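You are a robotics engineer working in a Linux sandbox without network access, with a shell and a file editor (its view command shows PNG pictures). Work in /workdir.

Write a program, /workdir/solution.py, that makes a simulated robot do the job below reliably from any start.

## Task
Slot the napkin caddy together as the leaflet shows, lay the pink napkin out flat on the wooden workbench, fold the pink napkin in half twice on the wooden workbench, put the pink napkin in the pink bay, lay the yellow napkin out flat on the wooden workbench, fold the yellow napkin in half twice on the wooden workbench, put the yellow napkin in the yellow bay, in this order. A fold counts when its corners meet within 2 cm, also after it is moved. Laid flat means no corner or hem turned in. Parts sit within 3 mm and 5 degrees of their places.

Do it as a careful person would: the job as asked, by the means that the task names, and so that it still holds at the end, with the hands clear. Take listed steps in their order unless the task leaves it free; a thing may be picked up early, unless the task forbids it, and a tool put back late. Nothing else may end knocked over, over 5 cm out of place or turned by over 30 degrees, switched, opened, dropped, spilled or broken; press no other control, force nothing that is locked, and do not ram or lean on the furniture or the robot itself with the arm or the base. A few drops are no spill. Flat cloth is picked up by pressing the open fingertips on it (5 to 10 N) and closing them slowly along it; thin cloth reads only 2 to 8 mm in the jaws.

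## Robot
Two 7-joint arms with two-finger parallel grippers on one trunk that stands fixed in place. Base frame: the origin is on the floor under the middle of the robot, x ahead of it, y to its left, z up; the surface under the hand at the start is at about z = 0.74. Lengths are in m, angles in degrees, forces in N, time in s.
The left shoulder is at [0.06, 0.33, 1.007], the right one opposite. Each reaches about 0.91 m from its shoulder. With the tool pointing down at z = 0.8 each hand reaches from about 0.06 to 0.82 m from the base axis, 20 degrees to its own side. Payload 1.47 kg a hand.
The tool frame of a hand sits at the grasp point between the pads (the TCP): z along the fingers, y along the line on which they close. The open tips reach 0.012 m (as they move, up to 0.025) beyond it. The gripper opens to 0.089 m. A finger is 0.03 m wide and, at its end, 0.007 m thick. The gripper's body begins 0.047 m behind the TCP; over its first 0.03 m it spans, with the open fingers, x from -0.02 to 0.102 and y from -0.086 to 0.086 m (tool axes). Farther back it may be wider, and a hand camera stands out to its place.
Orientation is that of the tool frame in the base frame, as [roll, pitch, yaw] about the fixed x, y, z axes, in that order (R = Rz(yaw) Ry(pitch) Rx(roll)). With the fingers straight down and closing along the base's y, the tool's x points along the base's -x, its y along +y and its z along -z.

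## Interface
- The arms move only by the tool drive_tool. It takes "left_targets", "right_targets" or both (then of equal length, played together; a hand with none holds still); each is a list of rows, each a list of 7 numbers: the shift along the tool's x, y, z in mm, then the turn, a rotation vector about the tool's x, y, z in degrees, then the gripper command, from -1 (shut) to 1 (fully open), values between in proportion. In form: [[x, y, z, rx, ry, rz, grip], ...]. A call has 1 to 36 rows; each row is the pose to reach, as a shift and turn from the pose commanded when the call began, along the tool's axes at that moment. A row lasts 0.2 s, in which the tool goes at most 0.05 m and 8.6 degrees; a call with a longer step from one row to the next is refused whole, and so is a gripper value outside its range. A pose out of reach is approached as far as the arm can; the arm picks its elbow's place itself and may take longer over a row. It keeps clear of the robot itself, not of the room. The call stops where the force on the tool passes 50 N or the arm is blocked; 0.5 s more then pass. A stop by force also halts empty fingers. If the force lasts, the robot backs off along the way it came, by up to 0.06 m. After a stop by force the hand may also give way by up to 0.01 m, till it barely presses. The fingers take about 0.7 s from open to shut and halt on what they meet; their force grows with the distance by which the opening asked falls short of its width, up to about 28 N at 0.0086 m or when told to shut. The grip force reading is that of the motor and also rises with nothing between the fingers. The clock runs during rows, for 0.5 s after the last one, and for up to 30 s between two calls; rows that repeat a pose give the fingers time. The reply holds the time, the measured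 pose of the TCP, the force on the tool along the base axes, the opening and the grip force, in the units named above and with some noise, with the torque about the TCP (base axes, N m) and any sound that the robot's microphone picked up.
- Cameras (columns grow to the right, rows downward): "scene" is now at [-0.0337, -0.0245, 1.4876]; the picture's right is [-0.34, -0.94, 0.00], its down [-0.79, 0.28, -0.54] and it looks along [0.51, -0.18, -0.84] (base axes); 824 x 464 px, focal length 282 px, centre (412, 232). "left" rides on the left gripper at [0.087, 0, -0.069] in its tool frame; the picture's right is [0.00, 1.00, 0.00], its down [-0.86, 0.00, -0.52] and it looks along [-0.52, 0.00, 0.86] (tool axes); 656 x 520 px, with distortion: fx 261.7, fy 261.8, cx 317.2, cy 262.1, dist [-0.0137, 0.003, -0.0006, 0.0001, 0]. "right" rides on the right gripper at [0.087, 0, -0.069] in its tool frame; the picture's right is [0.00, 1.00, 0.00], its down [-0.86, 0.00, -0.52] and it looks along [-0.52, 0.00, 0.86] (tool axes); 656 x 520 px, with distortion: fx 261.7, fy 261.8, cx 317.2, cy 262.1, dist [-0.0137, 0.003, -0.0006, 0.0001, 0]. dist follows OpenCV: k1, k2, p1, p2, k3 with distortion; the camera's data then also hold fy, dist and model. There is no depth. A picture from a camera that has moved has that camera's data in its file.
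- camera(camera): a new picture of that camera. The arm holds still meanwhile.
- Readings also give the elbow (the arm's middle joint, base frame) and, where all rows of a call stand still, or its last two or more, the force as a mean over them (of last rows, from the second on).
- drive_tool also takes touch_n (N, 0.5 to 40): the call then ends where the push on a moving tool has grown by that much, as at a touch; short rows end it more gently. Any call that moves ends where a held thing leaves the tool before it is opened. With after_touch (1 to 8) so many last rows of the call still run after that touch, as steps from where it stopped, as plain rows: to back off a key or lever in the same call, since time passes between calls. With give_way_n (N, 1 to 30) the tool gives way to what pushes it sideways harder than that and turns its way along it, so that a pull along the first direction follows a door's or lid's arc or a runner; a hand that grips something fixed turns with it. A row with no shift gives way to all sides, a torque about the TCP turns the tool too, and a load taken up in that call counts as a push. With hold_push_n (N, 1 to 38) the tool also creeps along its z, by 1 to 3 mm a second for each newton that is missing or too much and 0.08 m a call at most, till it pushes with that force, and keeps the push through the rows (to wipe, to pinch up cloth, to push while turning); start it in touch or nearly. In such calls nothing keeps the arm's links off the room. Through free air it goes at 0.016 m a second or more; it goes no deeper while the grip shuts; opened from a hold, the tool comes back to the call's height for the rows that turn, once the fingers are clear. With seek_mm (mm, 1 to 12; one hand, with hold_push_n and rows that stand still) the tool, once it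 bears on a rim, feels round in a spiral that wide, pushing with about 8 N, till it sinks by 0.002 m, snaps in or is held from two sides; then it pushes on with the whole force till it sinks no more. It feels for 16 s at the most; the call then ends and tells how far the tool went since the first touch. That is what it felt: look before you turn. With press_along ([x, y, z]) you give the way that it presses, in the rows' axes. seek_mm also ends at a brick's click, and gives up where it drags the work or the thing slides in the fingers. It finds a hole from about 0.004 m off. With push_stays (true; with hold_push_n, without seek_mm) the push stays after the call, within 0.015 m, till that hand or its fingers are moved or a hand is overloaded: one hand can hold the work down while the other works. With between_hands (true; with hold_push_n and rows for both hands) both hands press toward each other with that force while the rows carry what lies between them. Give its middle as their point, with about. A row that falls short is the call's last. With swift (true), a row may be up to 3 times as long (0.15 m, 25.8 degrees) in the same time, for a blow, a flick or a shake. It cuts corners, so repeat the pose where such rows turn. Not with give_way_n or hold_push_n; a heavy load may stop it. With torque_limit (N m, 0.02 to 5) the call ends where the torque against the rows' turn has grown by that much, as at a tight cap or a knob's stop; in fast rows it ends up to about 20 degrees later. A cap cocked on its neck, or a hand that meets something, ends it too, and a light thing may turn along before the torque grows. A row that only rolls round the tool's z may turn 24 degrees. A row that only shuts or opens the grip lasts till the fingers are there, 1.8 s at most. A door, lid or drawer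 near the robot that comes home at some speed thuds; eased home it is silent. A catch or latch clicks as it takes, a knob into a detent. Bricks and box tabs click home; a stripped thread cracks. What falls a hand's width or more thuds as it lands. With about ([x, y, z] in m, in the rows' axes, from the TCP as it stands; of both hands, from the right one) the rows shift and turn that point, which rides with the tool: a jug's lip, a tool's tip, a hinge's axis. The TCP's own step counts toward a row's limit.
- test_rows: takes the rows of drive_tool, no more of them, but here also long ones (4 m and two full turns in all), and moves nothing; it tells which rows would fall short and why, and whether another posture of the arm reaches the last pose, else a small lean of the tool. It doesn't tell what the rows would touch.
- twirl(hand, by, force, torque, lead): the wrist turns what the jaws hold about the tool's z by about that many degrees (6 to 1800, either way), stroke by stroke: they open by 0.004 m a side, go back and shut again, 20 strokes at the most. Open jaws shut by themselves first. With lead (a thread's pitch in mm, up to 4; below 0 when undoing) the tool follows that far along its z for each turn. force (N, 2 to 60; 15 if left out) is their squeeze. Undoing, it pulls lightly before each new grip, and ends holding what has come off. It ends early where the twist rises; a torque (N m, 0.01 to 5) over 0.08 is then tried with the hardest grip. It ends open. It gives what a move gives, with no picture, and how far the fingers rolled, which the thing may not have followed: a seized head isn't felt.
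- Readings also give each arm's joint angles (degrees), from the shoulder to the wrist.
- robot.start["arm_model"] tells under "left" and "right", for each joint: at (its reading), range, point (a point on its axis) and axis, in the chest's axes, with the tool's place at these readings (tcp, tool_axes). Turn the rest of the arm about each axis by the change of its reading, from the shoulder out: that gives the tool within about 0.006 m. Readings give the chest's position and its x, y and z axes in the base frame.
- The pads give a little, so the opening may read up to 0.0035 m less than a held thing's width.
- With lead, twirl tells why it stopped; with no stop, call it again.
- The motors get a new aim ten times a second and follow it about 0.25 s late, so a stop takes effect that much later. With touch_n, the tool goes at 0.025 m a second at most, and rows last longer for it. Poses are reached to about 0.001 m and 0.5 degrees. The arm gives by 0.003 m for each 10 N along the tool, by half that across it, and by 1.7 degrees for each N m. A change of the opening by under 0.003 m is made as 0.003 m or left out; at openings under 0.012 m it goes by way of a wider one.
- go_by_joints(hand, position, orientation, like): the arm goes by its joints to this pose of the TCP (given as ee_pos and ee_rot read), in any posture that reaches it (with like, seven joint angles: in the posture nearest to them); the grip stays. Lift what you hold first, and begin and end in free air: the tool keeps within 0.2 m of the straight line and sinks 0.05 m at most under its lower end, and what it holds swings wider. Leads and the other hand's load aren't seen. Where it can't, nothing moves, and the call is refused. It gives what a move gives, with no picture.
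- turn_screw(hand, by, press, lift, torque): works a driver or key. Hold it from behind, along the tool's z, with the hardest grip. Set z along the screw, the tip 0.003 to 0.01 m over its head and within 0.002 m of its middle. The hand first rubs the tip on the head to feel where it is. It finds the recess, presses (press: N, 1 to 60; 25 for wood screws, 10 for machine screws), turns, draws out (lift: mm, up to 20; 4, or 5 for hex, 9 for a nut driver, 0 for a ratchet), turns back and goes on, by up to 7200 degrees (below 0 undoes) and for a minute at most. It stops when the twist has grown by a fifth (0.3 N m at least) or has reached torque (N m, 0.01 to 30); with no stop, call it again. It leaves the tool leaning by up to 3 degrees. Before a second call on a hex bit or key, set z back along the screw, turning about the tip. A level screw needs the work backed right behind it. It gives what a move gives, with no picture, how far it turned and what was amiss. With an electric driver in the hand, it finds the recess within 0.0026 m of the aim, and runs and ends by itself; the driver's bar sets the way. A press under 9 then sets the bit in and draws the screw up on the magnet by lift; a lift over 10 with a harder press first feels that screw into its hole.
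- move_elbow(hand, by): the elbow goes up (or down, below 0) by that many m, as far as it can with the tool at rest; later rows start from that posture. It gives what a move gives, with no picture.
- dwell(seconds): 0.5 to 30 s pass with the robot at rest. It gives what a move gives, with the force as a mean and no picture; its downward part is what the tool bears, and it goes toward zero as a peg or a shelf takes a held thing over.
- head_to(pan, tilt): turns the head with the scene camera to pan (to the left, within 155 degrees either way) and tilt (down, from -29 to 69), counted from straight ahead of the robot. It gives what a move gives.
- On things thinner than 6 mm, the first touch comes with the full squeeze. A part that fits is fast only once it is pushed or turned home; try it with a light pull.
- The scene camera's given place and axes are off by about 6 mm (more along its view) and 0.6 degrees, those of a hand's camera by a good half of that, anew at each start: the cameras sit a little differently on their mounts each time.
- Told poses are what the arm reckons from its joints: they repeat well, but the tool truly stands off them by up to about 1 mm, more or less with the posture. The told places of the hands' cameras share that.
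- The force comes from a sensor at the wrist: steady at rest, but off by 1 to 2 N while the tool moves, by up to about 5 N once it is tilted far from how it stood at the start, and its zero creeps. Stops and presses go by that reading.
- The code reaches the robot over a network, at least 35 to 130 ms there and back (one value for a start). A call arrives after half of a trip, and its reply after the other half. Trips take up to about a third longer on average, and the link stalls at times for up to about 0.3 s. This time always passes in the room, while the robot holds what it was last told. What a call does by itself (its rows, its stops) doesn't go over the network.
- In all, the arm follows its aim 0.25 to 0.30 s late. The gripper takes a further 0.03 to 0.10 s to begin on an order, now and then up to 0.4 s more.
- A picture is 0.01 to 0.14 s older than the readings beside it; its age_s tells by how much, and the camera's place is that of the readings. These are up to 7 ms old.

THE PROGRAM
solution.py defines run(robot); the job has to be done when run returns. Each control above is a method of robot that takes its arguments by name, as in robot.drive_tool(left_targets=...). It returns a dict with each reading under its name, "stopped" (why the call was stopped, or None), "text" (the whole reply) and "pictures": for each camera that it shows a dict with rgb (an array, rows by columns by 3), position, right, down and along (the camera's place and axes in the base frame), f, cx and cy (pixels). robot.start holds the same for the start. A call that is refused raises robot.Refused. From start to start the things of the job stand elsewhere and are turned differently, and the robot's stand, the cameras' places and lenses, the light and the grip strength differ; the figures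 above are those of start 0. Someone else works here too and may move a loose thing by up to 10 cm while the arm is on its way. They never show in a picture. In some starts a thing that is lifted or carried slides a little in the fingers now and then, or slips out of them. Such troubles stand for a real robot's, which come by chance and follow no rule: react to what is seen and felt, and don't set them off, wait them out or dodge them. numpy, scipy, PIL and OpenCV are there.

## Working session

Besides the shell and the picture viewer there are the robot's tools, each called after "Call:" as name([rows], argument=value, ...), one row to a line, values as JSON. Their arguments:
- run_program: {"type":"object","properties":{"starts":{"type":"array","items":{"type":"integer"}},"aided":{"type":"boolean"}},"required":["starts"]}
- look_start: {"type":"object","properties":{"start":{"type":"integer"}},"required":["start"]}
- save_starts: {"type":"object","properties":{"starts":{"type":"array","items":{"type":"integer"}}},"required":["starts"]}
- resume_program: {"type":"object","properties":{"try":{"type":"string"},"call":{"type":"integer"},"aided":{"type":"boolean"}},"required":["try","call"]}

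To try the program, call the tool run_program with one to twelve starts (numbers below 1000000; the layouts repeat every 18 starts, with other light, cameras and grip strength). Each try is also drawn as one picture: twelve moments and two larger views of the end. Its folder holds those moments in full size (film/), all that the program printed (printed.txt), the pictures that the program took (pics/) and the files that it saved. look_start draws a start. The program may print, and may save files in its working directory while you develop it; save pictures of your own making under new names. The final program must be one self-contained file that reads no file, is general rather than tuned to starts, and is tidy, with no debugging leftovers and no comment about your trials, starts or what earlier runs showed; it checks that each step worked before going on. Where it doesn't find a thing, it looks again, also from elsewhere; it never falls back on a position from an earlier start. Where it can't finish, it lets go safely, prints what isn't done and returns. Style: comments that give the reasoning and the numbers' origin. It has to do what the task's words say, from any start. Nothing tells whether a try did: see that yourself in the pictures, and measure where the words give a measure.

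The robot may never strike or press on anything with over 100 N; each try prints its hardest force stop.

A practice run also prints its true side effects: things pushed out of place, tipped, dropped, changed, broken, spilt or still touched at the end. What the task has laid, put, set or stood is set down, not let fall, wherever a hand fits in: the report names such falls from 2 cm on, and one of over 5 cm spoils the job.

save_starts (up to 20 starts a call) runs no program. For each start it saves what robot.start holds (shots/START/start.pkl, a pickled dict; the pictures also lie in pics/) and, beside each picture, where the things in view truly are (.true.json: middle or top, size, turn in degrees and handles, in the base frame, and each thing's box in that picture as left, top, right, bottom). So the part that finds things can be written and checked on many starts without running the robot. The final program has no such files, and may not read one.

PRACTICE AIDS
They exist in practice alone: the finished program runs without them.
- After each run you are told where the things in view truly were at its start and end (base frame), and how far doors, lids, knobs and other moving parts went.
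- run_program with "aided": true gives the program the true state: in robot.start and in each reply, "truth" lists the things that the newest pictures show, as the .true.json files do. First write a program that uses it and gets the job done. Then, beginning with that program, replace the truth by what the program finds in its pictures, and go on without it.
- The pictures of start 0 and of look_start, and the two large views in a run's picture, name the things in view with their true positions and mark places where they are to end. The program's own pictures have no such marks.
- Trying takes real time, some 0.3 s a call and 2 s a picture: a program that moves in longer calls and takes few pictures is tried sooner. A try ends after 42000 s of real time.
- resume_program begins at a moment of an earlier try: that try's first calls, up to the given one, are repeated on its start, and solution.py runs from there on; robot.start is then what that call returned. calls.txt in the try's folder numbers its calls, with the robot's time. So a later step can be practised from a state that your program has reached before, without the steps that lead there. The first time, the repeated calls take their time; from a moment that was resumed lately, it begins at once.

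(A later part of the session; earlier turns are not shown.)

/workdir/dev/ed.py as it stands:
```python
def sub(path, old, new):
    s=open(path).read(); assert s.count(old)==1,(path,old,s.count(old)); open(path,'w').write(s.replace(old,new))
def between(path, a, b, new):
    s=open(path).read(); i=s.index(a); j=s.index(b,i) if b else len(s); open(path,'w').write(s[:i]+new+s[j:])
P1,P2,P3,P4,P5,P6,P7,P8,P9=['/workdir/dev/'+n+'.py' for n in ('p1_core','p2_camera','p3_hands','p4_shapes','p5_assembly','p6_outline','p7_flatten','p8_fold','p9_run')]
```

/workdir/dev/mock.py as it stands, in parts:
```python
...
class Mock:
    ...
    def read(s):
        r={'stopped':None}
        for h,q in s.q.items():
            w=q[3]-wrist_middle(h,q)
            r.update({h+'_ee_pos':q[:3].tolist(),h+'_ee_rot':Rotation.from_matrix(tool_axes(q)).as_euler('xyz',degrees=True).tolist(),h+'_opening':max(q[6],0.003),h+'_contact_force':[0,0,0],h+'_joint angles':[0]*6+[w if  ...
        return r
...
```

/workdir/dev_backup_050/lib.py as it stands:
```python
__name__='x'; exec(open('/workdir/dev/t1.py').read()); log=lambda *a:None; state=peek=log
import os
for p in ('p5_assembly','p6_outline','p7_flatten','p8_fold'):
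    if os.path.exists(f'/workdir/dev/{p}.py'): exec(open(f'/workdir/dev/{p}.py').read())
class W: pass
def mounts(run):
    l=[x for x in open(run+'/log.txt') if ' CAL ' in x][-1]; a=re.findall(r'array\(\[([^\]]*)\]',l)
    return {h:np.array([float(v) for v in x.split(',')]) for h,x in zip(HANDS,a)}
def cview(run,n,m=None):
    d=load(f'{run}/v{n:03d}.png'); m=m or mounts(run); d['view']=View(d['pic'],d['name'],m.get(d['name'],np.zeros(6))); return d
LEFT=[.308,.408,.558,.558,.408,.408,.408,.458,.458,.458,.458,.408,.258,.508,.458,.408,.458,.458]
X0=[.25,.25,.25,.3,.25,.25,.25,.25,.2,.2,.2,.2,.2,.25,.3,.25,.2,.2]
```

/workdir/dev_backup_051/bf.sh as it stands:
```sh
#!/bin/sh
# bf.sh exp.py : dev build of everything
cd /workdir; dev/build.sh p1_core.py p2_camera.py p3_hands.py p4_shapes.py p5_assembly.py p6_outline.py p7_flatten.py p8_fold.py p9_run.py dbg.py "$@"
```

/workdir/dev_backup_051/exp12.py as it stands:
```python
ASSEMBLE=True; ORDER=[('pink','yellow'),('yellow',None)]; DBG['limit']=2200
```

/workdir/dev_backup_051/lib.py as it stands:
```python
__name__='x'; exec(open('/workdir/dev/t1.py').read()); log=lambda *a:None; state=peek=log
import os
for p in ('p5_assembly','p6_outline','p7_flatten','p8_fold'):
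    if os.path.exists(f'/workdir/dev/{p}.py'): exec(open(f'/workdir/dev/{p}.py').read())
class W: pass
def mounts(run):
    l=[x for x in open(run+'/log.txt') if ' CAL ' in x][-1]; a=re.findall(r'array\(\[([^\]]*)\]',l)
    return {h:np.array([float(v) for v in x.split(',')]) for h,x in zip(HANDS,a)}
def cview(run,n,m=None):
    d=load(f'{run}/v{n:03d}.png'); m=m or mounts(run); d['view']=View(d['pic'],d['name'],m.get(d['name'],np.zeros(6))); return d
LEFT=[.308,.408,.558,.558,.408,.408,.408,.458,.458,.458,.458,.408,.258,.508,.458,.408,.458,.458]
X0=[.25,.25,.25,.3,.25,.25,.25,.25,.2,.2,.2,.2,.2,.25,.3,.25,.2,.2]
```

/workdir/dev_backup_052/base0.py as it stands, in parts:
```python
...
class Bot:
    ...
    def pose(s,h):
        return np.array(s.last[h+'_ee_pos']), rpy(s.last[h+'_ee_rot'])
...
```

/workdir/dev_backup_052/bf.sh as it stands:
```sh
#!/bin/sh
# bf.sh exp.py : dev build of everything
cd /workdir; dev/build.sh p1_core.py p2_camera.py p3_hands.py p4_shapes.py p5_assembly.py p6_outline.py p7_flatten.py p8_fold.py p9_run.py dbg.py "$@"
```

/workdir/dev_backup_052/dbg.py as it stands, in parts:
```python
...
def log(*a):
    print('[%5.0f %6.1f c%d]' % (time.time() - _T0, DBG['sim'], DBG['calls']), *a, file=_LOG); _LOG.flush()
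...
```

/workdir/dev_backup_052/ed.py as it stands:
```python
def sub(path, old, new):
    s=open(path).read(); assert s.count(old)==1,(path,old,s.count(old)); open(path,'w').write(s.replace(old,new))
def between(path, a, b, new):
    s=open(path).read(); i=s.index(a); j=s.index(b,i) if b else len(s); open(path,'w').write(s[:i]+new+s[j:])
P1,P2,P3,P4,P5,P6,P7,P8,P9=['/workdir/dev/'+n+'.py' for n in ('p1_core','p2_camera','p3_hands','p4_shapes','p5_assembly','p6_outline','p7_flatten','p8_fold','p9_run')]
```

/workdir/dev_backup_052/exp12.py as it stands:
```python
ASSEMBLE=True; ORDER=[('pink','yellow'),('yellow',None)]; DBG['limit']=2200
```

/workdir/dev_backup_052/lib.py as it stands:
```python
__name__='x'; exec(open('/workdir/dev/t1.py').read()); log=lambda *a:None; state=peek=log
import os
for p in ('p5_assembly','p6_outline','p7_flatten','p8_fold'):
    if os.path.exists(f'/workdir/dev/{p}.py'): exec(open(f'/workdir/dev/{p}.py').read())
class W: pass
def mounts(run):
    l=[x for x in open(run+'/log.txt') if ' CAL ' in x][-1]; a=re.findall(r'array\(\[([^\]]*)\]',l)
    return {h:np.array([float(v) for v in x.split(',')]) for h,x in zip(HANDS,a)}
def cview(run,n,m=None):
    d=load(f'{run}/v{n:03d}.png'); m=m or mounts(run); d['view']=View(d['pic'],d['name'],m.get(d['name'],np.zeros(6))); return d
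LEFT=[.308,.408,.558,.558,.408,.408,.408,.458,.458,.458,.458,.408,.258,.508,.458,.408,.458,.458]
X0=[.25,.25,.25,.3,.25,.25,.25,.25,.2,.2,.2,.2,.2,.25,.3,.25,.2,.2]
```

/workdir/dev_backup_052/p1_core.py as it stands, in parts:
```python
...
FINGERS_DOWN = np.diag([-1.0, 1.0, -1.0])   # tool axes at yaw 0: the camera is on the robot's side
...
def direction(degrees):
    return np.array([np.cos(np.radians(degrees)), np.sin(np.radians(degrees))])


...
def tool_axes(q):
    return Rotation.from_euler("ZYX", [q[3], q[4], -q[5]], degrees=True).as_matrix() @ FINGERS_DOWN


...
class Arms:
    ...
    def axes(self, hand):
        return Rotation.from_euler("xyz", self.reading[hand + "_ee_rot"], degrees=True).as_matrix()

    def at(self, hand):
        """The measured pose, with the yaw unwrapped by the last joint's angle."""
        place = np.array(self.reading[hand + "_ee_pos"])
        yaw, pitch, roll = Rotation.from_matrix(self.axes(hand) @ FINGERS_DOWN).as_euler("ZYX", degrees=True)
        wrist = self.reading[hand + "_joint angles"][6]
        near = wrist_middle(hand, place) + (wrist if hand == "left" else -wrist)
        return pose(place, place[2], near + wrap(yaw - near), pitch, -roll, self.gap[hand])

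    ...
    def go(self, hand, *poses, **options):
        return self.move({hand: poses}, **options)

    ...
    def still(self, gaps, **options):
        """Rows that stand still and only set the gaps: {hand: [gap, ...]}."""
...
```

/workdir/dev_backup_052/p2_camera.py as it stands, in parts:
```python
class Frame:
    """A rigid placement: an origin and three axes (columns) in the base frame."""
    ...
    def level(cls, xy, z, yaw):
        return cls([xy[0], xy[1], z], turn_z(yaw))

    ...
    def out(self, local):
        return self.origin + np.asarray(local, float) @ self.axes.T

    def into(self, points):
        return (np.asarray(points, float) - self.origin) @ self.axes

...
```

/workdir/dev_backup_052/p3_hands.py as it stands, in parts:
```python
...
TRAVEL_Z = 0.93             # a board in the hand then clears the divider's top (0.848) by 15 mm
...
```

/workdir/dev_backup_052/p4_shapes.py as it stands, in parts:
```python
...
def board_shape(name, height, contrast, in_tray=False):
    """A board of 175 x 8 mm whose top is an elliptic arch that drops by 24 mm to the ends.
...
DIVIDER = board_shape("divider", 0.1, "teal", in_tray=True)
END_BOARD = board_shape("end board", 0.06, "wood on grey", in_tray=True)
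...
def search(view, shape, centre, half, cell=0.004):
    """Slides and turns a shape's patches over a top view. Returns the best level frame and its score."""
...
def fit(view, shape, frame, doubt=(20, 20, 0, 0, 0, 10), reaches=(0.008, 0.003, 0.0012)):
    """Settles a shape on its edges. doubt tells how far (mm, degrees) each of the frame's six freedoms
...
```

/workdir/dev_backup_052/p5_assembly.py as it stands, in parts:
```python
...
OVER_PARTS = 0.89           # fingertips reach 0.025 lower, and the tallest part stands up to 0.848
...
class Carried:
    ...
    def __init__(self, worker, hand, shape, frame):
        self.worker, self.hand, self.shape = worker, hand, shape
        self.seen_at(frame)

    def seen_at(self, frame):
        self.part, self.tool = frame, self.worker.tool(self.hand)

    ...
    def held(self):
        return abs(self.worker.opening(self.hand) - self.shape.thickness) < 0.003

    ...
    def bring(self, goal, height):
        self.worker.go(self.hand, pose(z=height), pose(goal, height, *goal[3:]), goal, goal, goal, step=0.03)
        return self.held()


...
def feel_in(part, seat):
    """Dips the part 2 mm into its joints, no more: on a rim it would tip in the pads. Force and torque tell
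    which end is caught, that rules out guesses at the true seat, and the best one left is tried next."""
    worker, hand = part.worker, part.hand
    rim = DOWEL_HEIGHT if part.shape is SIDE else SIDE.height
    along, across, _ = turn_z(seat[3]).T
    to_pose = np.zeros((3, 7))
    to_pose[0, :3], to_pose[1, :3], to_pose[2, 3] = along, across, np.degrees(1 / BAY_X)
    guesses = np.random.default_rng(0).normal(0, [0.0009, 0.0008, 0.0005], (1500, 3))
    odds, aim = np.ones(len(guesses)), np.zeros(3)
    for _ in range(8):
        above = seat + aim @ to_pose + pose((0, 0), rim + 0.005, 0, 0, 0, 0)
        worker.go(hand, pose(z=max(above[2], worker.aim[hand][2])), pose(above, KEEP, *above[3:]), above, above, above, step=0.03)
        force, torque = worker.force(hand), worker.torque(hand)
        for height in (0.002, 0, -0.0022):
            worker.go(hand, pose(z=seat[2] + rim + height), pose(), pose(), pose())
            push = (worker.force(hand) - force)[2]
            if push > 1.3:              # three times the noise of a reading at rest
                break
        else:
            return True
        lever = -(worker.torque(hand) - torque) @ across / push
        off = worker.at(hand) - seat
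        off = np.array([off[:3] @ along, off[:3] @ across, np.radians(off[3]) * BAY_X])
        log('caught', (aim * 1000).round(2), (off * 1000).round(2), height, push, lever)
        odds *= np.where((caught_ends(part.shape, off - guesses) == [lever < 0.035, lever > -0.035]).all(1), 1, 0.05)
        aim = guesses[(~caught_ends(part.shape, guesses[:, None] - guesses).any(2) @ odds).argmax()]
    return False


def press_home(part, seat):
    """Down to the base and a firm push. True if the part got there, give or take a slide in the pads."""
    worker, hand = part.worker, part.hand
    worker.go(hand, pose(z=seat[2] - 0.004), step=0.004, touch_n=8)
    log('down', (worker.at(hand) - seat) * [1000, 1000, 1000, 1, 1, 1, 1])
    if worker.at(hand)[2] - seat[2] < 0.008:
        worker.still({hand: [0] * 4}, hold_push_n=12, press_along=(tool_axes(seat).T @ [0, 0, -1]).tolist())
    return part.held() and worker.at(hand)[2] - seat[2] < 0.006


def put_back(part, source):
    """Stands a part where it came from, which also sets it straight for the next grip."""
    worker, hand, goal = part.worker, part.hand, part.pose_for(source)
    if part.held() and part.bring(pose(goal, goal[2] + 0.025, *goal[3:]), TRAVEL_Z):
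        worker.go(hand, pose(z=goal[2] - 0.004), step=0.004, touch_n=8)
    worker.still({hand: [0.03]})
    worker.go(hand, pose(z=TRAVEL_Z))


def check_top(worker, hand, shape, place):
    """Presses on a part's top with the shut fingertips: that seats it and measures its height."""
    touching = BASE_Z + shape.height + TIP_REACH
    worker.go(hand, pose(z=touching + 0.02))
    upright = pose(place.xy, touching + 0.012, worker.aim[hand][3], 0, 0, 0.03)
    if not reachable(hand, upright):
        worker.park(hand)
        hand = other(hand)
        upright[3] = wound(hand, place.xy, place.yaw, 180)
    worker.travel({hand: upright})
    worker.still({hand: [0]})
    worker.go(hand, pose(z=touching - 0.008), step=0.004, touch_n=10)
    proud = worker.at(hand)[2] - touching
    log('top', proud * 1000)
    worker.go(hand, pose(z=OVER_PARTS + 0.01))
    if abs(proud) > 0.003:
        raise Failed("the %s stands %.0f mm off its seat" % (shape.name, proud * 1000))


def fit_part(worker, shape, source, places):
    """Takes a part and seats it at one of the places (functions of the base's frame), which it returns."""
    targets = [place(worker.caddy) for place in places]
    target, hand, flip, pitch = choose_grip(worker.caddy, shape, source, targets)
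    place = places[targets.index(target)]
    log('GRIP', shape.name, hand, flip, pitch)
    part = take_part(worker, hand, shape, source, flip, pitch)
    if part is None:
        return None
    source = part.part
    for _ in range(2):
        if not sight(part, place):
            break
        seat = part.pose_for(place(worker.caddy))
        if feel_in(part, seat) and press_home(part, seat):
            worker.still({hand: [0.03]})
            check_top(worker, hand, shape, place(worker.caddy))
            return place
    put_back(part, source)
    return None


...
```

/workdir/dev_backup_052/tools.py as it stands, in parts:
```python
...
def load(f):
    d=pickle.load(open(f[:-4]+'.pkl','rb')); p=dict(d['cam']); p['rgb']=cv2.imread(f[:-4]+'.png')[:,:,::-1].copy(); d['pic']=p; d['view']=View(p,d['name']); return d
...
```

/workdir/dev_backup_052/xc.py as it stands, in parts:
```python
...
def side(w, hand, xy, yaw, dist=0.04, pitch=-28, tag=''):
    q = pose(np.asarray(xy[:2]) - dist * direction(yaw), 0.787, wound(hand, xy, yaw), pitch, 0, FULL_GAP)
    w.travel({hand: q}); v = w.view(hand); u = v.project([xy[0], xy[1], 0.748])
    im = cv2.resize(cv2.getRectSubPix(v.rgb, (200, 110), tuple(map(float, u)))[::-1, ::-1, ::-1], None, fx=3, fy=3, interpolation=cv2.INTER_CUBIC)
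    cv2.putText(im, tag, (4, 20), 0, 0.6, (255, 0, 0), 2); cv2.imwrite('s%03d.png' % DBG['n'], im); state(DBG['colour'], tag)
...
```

```bash
cd /workdir; python3 -c "
import pickle
s=pickle.load(open('shots/0/start.pkl','rb'))
print([j['range'] for j in s['arm_model']['right']['joints']] if 'joints' in s['arm_model']['right'] else s['arm_model']['right'])"; for d in runs/052_start*; do grep -A2 " BAY " $d/log.txt | grep -v "^--" | cut -c1-200 | sed "s|^|${d##*t} |" | grep -v pic; done
```

```text
{'at': [75.19, -40.64, -44.35, 128.14, -27.31, 84.24, -138.48], 'range': [[-175.0, 175.0], [-116.0, 118.0], [-175.0, 175.0], [-3.0, 181.0], [-175.0, 175.0], [-95.0, 178.0], [-175.0, 175.0]], 'point': [[0.06, -0.33, 0.0], [0.06, -0.33, 0.0], [0.0112, -0.5145, 0.2223], [0.054, -0.4963, 0.2468], [0.3374, -0.2918, 0.2803], [0.3374, -0.2918, 0.2803], [0.3942, -0.2415, 0.1832]], 'axis': [[0.0, 0.0, 1.0], [-0.9668, 0.2557, 0.0], [-0.1665, -0.6297, 0.7588], [-0.5557, 0.6956, 0.4553], [0.7435, 0.6609, -0.1022], [-0.6645, 0.7473, -0.0012], [-0.0006, -0.0021, -1.0]], 'slides': [False, False, False, False, False, False, False], 'tcp': [0.3941, -0.2419, 0.0334], 'tool_axes': [[-1.0, -0.0021, 0.0006], [-0.0021, 1.0, -0.0021], [-0.0006, -0.0021, -1.0]]}
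109 [ 3019  763.2 c423] BAY [ 0.474  -0.2898  0.748 ] -0.04899349241351778 [  0.3965  -0.3346   0.792   -0.049    0.     -16.       0.    ]
109 [ 3088  768.0 c424]     r[0.3965, -0.3351, 0.7916][164.0, 0.3, 179.9] F[-0.1, -0.3, 0.3] o0.0032 j7=-150 
109 [ 4523 1062.8 c576] BAY [ 0.4733 -0.2894  0.748 ] -0.2414325458165683 [   0.5506   -0.3346    0.792  -180.2414    0.       16.        0.    ]
109 [ 4578 1067.6 c577]     r[0.5507, -0.3341, 0.791][-163.9, -0.1, -0.1] F[-0.2, 0.0, 0.2] o0.0032 j7=-35 
110 [ 3721  903.8 c506] BAY [ 0.4742 -0.1399  0.748 ] -0.0008661197303817758 [  0.3967  -0.1848   0.792   -0.0009   0.     -16.       0.    ]
110 [ 3785  908.7 c507]     r[0.3958, -0.1852, 0.792][164.1, 0.0, 179.9] F[-0.9, 0.8, 0.7] o0.0032 j7=-175 
110 [ 6196 1520.1 c818] BAY [ 0.4736 -0.1393  0.748 ] -0.03288481665402716 [   0.551    -0.1843    0.792  -180.0329    0.       16.        0.    ]
110 [ 6244 1525.0 c819]     r[0.5506, -0.185, 0.7921][-163.9, 0.1, 0.1] F[-0.8, 0.3, 0.4] o0.0032 j7=-21 
111 [ 3195  766.9 c438] BAY [ 0.5243 -0.1392  0.748 ] 0.10236129685821486 [  0.4469  -0.1843   0.792    0.1024   0.     -16.       0.    ]
111 [ 3285  773.6 c439]     r[0.4466, -0.1836, 0.7919][163.9, 0.0, 180.0] F[-0.8, 0.8, -0.1] o0.0031 j7=-141 
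111 [ 5063 1178.6 c653] BAY [ 0.5231 -0.14    0.748 ] -0.018780610964366177 [   0.6005   -0.1849    0.792  -180.0188    0.       16.        0.    ]
111 [ 5118 1183.4 c654]     r[0.6009, -0.1841, 0.7917][-164.1, -0.1, 0.2] F[-0.8, 1.8, 0.4] o0.0031 j7=-18 
112 [ 4829 1154.7 c621] BAY [ 0.5379 -0.2552  0.748 ] -1.6620888353155172 [  0.4591  -0.2978   0.792   -1.6621   0.     -16.       0.    ]
112 [ 4882 1160.8 c622]     r[0.4592, -0.2984, 0.7917][164.0, -0.2, 178.5] F[0.7, -0.3, 1.5] o0.0031 j7=-142 
112 [ 6616 1650.2 c874] BAY [ 0.5373 -0.2554  0.748 ] -1.810448026882964 [   0.6133   -0.3027    0.792  -181.8104    0.       16.        0.    ]
112 [ 6656 1655.2 c875]     r[0.6135, -0.3012, 0.7918][-164.1, 0.2, -1.7] F[1.0, -0.9, 1.5] o0.0031 j7=-28 
113 [ 3896  918.0 c525] BAY [ 0.4738 -0.2896  0.748 ] -0.1977419535671987 [  0.3961  -0.3342   0.792   -0.1977   0.     -16.       0.    ]
113 [ 3962  922.7 c526]     r[0.3961, -0.3334, 0.7918][164.0, 0.3, 179.9] F[-0.2, 0.8, 0.0] o0.0032 j7=-150 
113 [ 5361 1233.6 c696] BAY [ 0.4731 -0.2899  0.748 ] -0.25594671531247537 [   0.5504   -0.3351    0.792  -180.2559    0.       16.        0.    ]
113 [ 5421 1238.3 c697]     r[0.5505, -0.3346, 0.7912][-163.9, 0.0, -0.2] F[-0.4, 0.4, 0.4] o0.0032 j7=-35 
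114 [ 3638  915.8 c518] BAY [ 0.4731 -0.2914  0.748 ] -0.24496224136823355 [  0.3954  -0.3359   0.792   -0.245    0.     -16.       0.    ]
114 [ 3701  920.5 c519]     r[0.3961, -0.3354, 0.7923][164.1, 0.2, 179.9] F[0.3, -0.3, 0.1] o0.0032 j7=-150 
114 [ 7184 1845.7 c1005] BAY [ 0.4726 -0.2911  0.748 ] -0.37095747939130713 [   0.5498   -0.3365    0.792  -180.371     0.       16.        0.    ]
114 [ 7232 1850.5 c1006]     r[0.55, -0.3354, 0.7917][-164.1, 0.0, -0.2] F[0.4, -1.4, 0.3] o0.0032 j7=-35 
115 [ 2935  727.2 c403] BAY [ 0.4746 -0.2399  0.748 ] 0.060296484421017336 [  0.3971  -0.2849   0.792    0.0603   0.     -16.       0.    ]
115 [ 3011  732.0 c404]     r[0.3967, -0.2852, 0.7923][164.1, 0.0, -179.9] F[0.4, 0.1, -0.1] o0.0032 j7=-155 
115 [ 4393 1020.7 c558] BAY [ 0.474  -0.2393  0.748 ] -0.05440624514365661 [   0.5515   -0.2843    0.792  -180.0544    0.       16.        0.    ]
115 [ 4452 1025.5 c559]     r[0.5513, -0.2831, 0.7917][-164.1, 0.2, 0.0] F[0.1, 0.1, 0.1] o0.0032 j7=-31 
117 [ 2325  638.2 c367] BAY [ 0.555  -0.2273  0.748 ] 2.4495890876393234 [  0.4795  -0.2755   0.792    2.4496   0.     -16.       0.    ]
117 [ 2407  644.9 c368]     r[0.4798, -0.2755, 0.7915][164.1, -0.1, -177.5] F[0.5, -0.4, 0.6] o0.0030 j7=-160 
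117 [ 4015  951.7 c527] BAY [ 0.5544 -0.2278  0.748 ] 2.411678963699122 [   0.6337   -0.2694    0.792  -177.5883    0.       16.        0.    ]
117 [ 4078  957.3 c528]     r[0.6332, -0.2684, 0.793][-163.9, -0.2, 2.6] F[0.8, -0.1, 0.6] o0.0030 j7=-26 
118 [ 2441  664.2 c380] BAY [ 0.4242 -0.2382  0.748 ] 0.01823116193559689 [  0.3467  -0.2831   0.792    0.0182   0.     -16.       0.    ]
118 [ 2509  669.1 c381]     r[0.3471, -0.2835, 0.7917][164.3, -0.1, -179.9] F[0.4, -0.1, 0.4] o0.0032 j7=-141 
118 [ 4409 1064.3 c586] BAY [ 0.4231 -0.2379  0.748 ] -0.08799302684222529 [   0.5005   -0.2829    0.792  -180.088     0.       16.        0.    ]
118 [ 4460 1069.1 c587]     r[0.5009, -0.2824, 0.792][-164.3, 0.0, 0.1] F[0.2, 0.1, 0.6] o0.0032 j7=-32 
119 [ 3127  799.0 c470] BAY [ 0.3991 -0.2892  0.748 ] -176.3583659941531 [   0.4793   -0.3291    0.792  -176.3584    0.       16.        0.    ]
119 [ 3199  803.7 c471]     r[0.4784, -0.3289, 0.7917][-164.1, 0.2, 3.7] F[-0.2, 0.5, 0.2] o0.0031 j7=-43 
119 [ 4720 1092.0 c624] BAY [ 0.3999 -0.2895  0.748 ] -175.94114176704966 [  0.3257  -0.3398   0.792    4.0589   0.     -16.       0.    ]
119 [ 4771 1097.6 c625]     r[0.3257, -0.3396, 0.7912][164.0, 0.1, -175.8] F[-0.4, 0.2, 0.3] o0.0031 j7=-149 
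```

```bash
cd /workdir; cat dev/t1.py | head -30; cat > dev/f9.py <<'EOF'
exec(open('/workdir/dev/lib.py').read())
import sys
for run in sys.argv[1:]:
    L=open(run+'/log.txt').read().split('\n'); name=None
    for i,l in enumerate(L):
        if ' GRIP ' in l: name=l.split('GRIP ')[1]; 
        if ' pic v' in l: n=int(re.search(r'pic v(\d+)',l).group(1))
        if '] held' in l and not name.startswith('side'):
            d=cview(run,n); h=d['name']; st=d['state']; shape=DIVIDER if name.startswith('div') else END_BOARD
            model=board_shape(shape.name,shape.height,'teal' if shape is DIVIDER else 'wood on pink')
            p=np.array(st[h+'_ee_pos']); yaw=st[h+'_ee_rot'][2]
            R=Rotation.from_euler('xyz',st[h+'_ee_rot'],degrees=True).as_matrix(); yaw=Rotation.from_matrix(R@FINGERS_DOWN).as_euler('ZYX',degrees=True)[0]
            pr=Frame.level(p,p[2]-shape.height-0.005,yaw); out=[]
            for doubt in ((10,1,0,0,0,.5),(10,1,5,0,0,.5),(10,1,5,0,3,.5)):
                f,pts=fit(d['view'],model,pr,doubt,(0.006,0.003,0.0012))
                out.append('%s p%.1f n%d e%d'%((pr.into(f.origin)*1000).round(1),Rotation.from_matrix(pr.axes.T@f.axes).as_rotvec(degrees=True)[1],len(pts),(np.abs(pts[:,0])>0.087).sum()))
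            dn=[x for x in L[i:i+60] if '] down' in x]
            print(run[-3:],n,name[:22].ljust(22),' | '.join(out),'| down',re.findall(r'-?\d+\.\d*',dn[0].split('down')[1])[2][:5] if dn else '')
EOF
python3 dev/f9.py runs/052_start1* 2>&1 | cut -c1-200
```

```text
exec(open('/workdir/dev/tools.py').read())
for p in ('p3_hands','p4_shapes'): exec(open(f'/workdir/dev/{p}.py').read())
import time
def draw(v,shape,fr,pts):
    im=cv2.resize(v.rgb,None,fx=2,fy=2)
    for P,c in ((shape.edges[:,:3],(255,0,0)),(pts,(0,255,0))):
        for u in v.project(fr.out(P)): cv2.circle(im,tuple((u*2+0.5).round().astype(int).tolist()),1,c,-1)
    return im
if __name__=='__main__':
  for r in ['010_start11','010_start12','010_start20']:
    D=lambda n:load(f'runs/{r}/v{n:03d}.png')
    t=time.time(); sv=D(1)['view']
    for sh in (BASE,SIDE,BOARD_TRAY):
        b,s=search(sv,sh,(0.55,-0.2),np.array([0.4,0.75]),0.005); print(r,sh.name,b.origin,b.yaw,s,time.time()-t)
        if sh is BASE: base=b
    vs=[D(n)['view'] for n in (3,4,5,6,8,9,10,11)]
    base,m=calibrate(vs,base); print(base.origin,base.yaw,m,time.time()-t)
    for v in vs:
        f,p=fit(v,BASE,base); print('  ',v.camera,(base.into(f.origin)*1000).round(2),round(f.yaw-base.yaw,3),len(p),np.std(misses(v,f,edge_hits(v,BASE,f,0.001))).round(2))
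    pickle.dump((base.origin,base.yaw,m),open(f'runs/{r}/cal.pk','wb'))
108 24 end board right 180 0  [0.1 1.2 0. ] p0.0 n48 e9 | [ 0.1  1.2 -0.4] p0.0 n48 e9 | [1.  1.2 0.4] p-1.4 n50 e9 | down 0.2
108 29 end board right 180 0  [0.1 0.8 0. ] p0.0 n48 e9 | [0.1 0.7 0.3] p0.0 n47 e9 | [0.9 0.9 1.3] p-1.3 n47 e10 | down 0.1
108 33 divider right 180 10   [1.4 1.2 0. ] p0.0 n43 e10 | [ 0.9  1.1 -5. ] p0.0 n86 e20 | [ 3.   1.1 -7.6] p-2.1 n102 e20 | down 8.1
108 34 divider right 180 10   [1.2 1.1 0. ] p0.0 n46 e10 | [ 0.8  1.  -4. ] p0.0 n81 e20 | [ 3.3  1.1 -7.1] p-2.5 n90 e20 | down 7.7
109 24 end board left 0 0     [-0.3  0.8  0. ] p0.0 n42 e10 | [-0.2  0.1  4.7] p0.0 n48 e10 | [-5.3  0.7 -1.5] p7.3 n59 e10 | down 0.1
109 29 end board right 180 0  [-0.2 -0.3  0. ] p0.0 n45 e10 | [-0.3 -0.3  1.2] p0.0 n44 e10 | [-0.1 -0.4  1.3] p-0.2 n45 e10 | down 0.1
109 33 divider right 180 10   [ 0.2 -0.4  0. ] p0.0 n93 e10 | [-0.1 -0.4 -3.7] p0.0 n94 e10 | [-1.5 -0.5 -3.8] p1.1 n94 e10 | down -0.2
110 24 end board left 0 0     [0.3 1.2 0. ] p0.0 n65 e10 | [0.3 1.1 0.8] p0.0 n62 e10 | [1.7 1.1 2.9] p-2.3 n62 e10 | down 2.7
110 34 end board right 180 20 [ 0.3 -0.1  0. ] p0.0 n50 e10 | [ 0.5 -0.2  1.1] p0.0 n48 e10 | [ 0.3 -0.2  0.6] p0.4 n48 e10 | down -0.1
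110 38 divider left 0 10      [0.2 0.8 0. ] p0.0 n101 e10 | [-0.2  0.8 -3.2] p0.0 n103 e10 | [-0.2  0.8 -3.4] p-0.0 n103 e10 | down -0.2
111 24 end board left 0 0     [0.4 1.  0. ] p0.0 n56 e10 | [ 0.4  0.9 -0.3] p0.0 n54 e10 | [1.3 0.9 1.2] p-1.6 n54 e10 | down -0.1
111 29 end board right 180 30 [1.5 0.  0. ] p0.0 n46 e10 | [-0.2 -0.1 -5.1] p0.0 n49 e10 | [-0.3 -0.1 -5.4] p0.2 n50 e10 | down -0.1
111 33 divider left 0 30      [0.9 1.  0. ] p0.0 n74 e10 | [ 0.1  0.9 -2.2] p0.0 n76 e10 | [ 0.3  0.9 -2.4] p-0.3 n75 e10 | down -0.1
112 28 end board left 0 0     [-0.3  0.1  0. ] p0.0 n44 e9 | [-0.2  0.1 -1.2] p0.0 n48 e10 | [1.1 0.1 0.7] p-2.1 n46 e10 | down 2.4
112 33 end board right 180 0  [0.1 0.7 0. ] p0.0 n49 e10 | [0.1 0.8 0.6] p0.0 n48 e10 | [0.9 0.8 1.5] p-1.2 n49 e10 | down -0.4
112 37 divider right 180 20   [1.6 0.1 0. ] p0.0 n76 e10 | [ 0.7  0.1 -4. ] p0.0 n88 e10 | [-1.   0.2 -4.4] p1.6 n90 e10 | down -0.2
113 24 end board left 0 0     [ 0.  -0.5  0. ] p0.0 n48 e9 | [ 0.1 -0.4 -0.8] p0.0 n50 e9 | [ 1.2 -0.5  0.5] p-1.8 n49 e9 | down 0.3
113 29 end board right 180 0  [0.2 1.  0. ] p0.0 n45 e10 | [0.2 0.9 0.4] p0.0 n44 e10 | [0.5 1.  0.8] p-0.4 n46 e10 | down -0.1
113 33 divider right 180 0    [0.5 0.6 0. ] p0.0 n54 e10 | [0.5 0.4 2.4] p0.0 n57 e20 | [ 4.6  0.6 -2.2] p-3.3 n81 e20 | down 3.3
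114 24 end board left 0 0     [0.1 0.9 0. ] p0.0 n49 e10 | [ 0.1  0.9 -0. ] p0.0 n50 e10 | [-0.5  0.9 -0.9] p1.0 n51 e10 | down -0.1
114 29 end board right 180 0  [ 0.5 -0.5  0. ] p0.0 n47 e10 | [ 0.5 -0.5  1.2] p0.0 n50 e10 | [ 0.8 -0.5  1.5] p-0.6 n49 e10 | down -0.2
114 33 divider left 0 20      [0.2 0.7 0. ] p0.0 n86 e10 | [-0.6  0.6 -3.2] p0.0 n97 e10 | [-2.7  0.6 -3.2] p2.1 n97 e10 | down 0.1
115 24 end board left 0 0     [ 1.1 -0.7  0. ] p0.0 n33 e10 | [ 0.8 -0.6 -3.9] p0.0 n52 e10 | [ 1.8 -0.8 -2.6] p-1.6 n52 e10 | down 2.5
115 29 end board right 180 10 [0.5 1.2 0. ] p0.0 n49 e10 | [0.6 1.2 0.8] p0.0 n49 e10 | [1.  1.2 1.3] p-0.6 n48 e10 | down 2.4
115 33 divider left 0 30      [-0. -1.  0.] p0.0 n80 e10 | [-0.6 -1.  -1.5] p0.0 n79 e10 | [-0.6 -1.  -1.6] p-0.0 n77 e10 | down -0.3
116 24 end board left 0 0     [0.2 0.3 0. ] p0.0 n51 e9 | [ 0.2  0.3 -0.2] p0.0 n53 e9 | [1.3 0.4 0.9] p-1.6 n52 e9 | down -0.1
116 29 end board right 180 0  [0.3 0.4 0. ] p0.0 n44 e10 | [0.3 0.5 1.2] p0.0 n43 e10 | [0.1 0.5 0.9] p0.4 n42 e10 | down 0.1
116 33 divider left 0 0       [-0.5  0.3  0. ] p0.0 n94 e8 | [-0.5  0.3 -2.5] p0.0 n102 e8 | [-1.7  0.3 -2.8] p0.9 n102 e8 | down 0.
117 24 end board left 0 0     [0.6 0.7 0. ] p0.0 n46 e10 | [0.7 0.8 1.1] p0.0 n46 e10 | [0.9 0.9 1.7] p-0.4 n46 e10 | down -0.3
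117 29 end board right 180 0  [ 0.4 -0.1  0. ] p0.0 n46 e10 | [ 0.4 -0.1  1.1] p0.0 n46 e10 | [ 1.4 -0.1  2.7] p-1.6 n47 e10 | down 0.1
117 33 divider right 180 10   [ 0.3 -0.3  0. ] p0.0 n94 e10 | [-0.1 -0.3 -2.8] p0.0 n97 e10 | [-1.  -0.3 -3.1] p0.8 n99 e10 | down -0.1
118 24 end board left 0 0     [-0.   0.2  0. ] p0.0 n52 e10 | [-0.   0.2  0. ] p0.0 n51 e10 | [0.2 0.2 0.5] p-0.3 n53 e10 | down -0.3
118 29 end board right 180 0  [0.4 0.6 0. ] p0.0 n44 e10 | [0.4 0.7 0.8] p0.0 n44 e10 | [0.8 0.7 1.5] p-0.6 n45 e10 | down 0.
118 33 divider right 180 0    [-0.2  0.5  0. ] p0.0 n92 e8 | [-0.2  0.5 -3.1] p0.0 n95 e8 | [-0.3  0.5 -3. ] p0.1 n95 e8 | down -0.2
119 24 end board right 180 0  [0.6 1.4 0. ] p0.0 n57 e10 | [ 0.6  1.4 -0.3] p0.0 n55 e10 | [2.1 1.5 1.8] p-2.6 n57 e10 | down -0.3
119 29 end board left 0 0     [ 0.1 -0.6  0. ] p0.0 n52 e9 | [ 0.1 -0.6 -0.2] p0.0 n50 e9 | [ 1.  -0.5  0.8] p-1.4 n53 e10 | down 12.2
119 30 end board left 0 0     [-4.3 -0.3  0. ] p0.0 n34 e9 | [-4.1 -0.8 10.6] p0.0 n50 e10 | [-8.2 -0.6  4.7] p6.0 n55 e10 | down 13.8
119 36 end board left 0 0     [-0.8 -0.6  0. ] p0.0 n55 e9 | [-0.8 -0.7  0.1] p0.0 n52 e9 | [ 0.3 -0.6  1.8] p-1.8 n52 e10 | down -0.2
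119 40 divider right 180 10   [0.2 1.  0. ] p0.0 n95 e10 | [ 0.1  1.  -1.2] p0.0 n97 e10 | [-0.   1.  -1.4] p0.1 n97 e10 | down 0.
```

```bash
cd /workdir; cat > /tmp/e2.py <<'EOF'
exec(open('/workdir/dev/ed.py').read())
sub(P5, """        self.worker, self.hand, self.shape = worker, hand, shape
        self.seen_at(frame)
""", """        self.worker, self.hand, self.shape = worker, hand, shape
        self.taken_at = worker.aim[hand].copy()
        self.seen_at(frame)
""")
sub(P5, "pose((0, 0), rim + 0.005, 0, 0, 0, 0)", "pose((0, 0), rim + 0.011, 0, 0, 0, 0)")
sub(P5, "for height in (0.002, 0, -0.0022):", "for height in (0.008, 0.005, 0.002, 0, -0.0022):      # from high up, since it may have slid down in the pads")
between(P5, "def press_home(", "def check_top(", '''def press_home(part, seat):
    """Down to the base and a firm push. True if the part got there, give or take a slide in the pads:
    with one end left on a rim, its middle would stop at least 12 mm high."""
    worker, hand = part.worker, part.hand
    worker.go(hand, pose(z=seat[2] - 0.004), step=0.004, touch_n=8)
    log('down', (worker.at(hand) - seat) * [1000, 1000, 1000, 1, 1, 1, 1])
    if worker.at(hand)[2] - seat[2] > 0.0105:
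        return False
    worker.still({hand: [0] * 4}, hold_push_n=12, press_along=(tool_axes(seat).T @ [0, 0, -1]).tolist())
    return part.held()


def put_back(part):
    """Stands a part where it came from, which also sets it straight for the next grip. If it
    stops high, it is on a cleat, and the hand tries a little to either side."""
    worker, hand, goal = part.worker, part.hand, part.taken_at
    for aside in (0, 0.0015, -0.0015, 0.003, -0.003):
        above = pose(goal[:2] + aside * direction(goal[3] + 90), goal[2] + 0.04, *goal[3:])
        if not part.held() or not part.bring(above, above[2] if aside else TRAVEL_Z):
            break
        worker.go(hand, pose(z=goal[2] - 0.012), step=0.004, touch_n=5)
        log('back', (worker.at(hand) - goal)[2] * 1000)
        if worker.at(hand)[2] < goal[2] + 0.012:
            break
    worker.still({hand: [0.03]})
    worker.go(hand, pose(z=TRAVEL_Z))


''')
sub(P5, "    source = part.part\n", "")
sub(P5, "put_back(part, source)", "put_back(part)")
sub(P5, """    worker.go(hand, pose(z=touching - 0.008), step=0.004, touch_n=10)
    proud = worker.at(hand)[2] - touching
    log('top', proud * 1000)
    worker.go(hand, pose(z=OVER_PARTS + 0.01))
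""", """    for force in (10, 25):
        worker.go(hand, pose(z=touching - 0.008), step=0.004, touch_n=force)
        proud = worker.at(hand)[2] - touching
        log('top', proud * 1000)
        if proud < 0.002:
            break
    worker.go(hand, pose(z=OVER_PARTS + 0.01))
""")
EOF
python3 /tmp/e2.py; dev/bf.sh exp12.py; mkdir -p dev_backup_054; cp dev/p*.py dev_backup_054/
```

```text
(no output)
```

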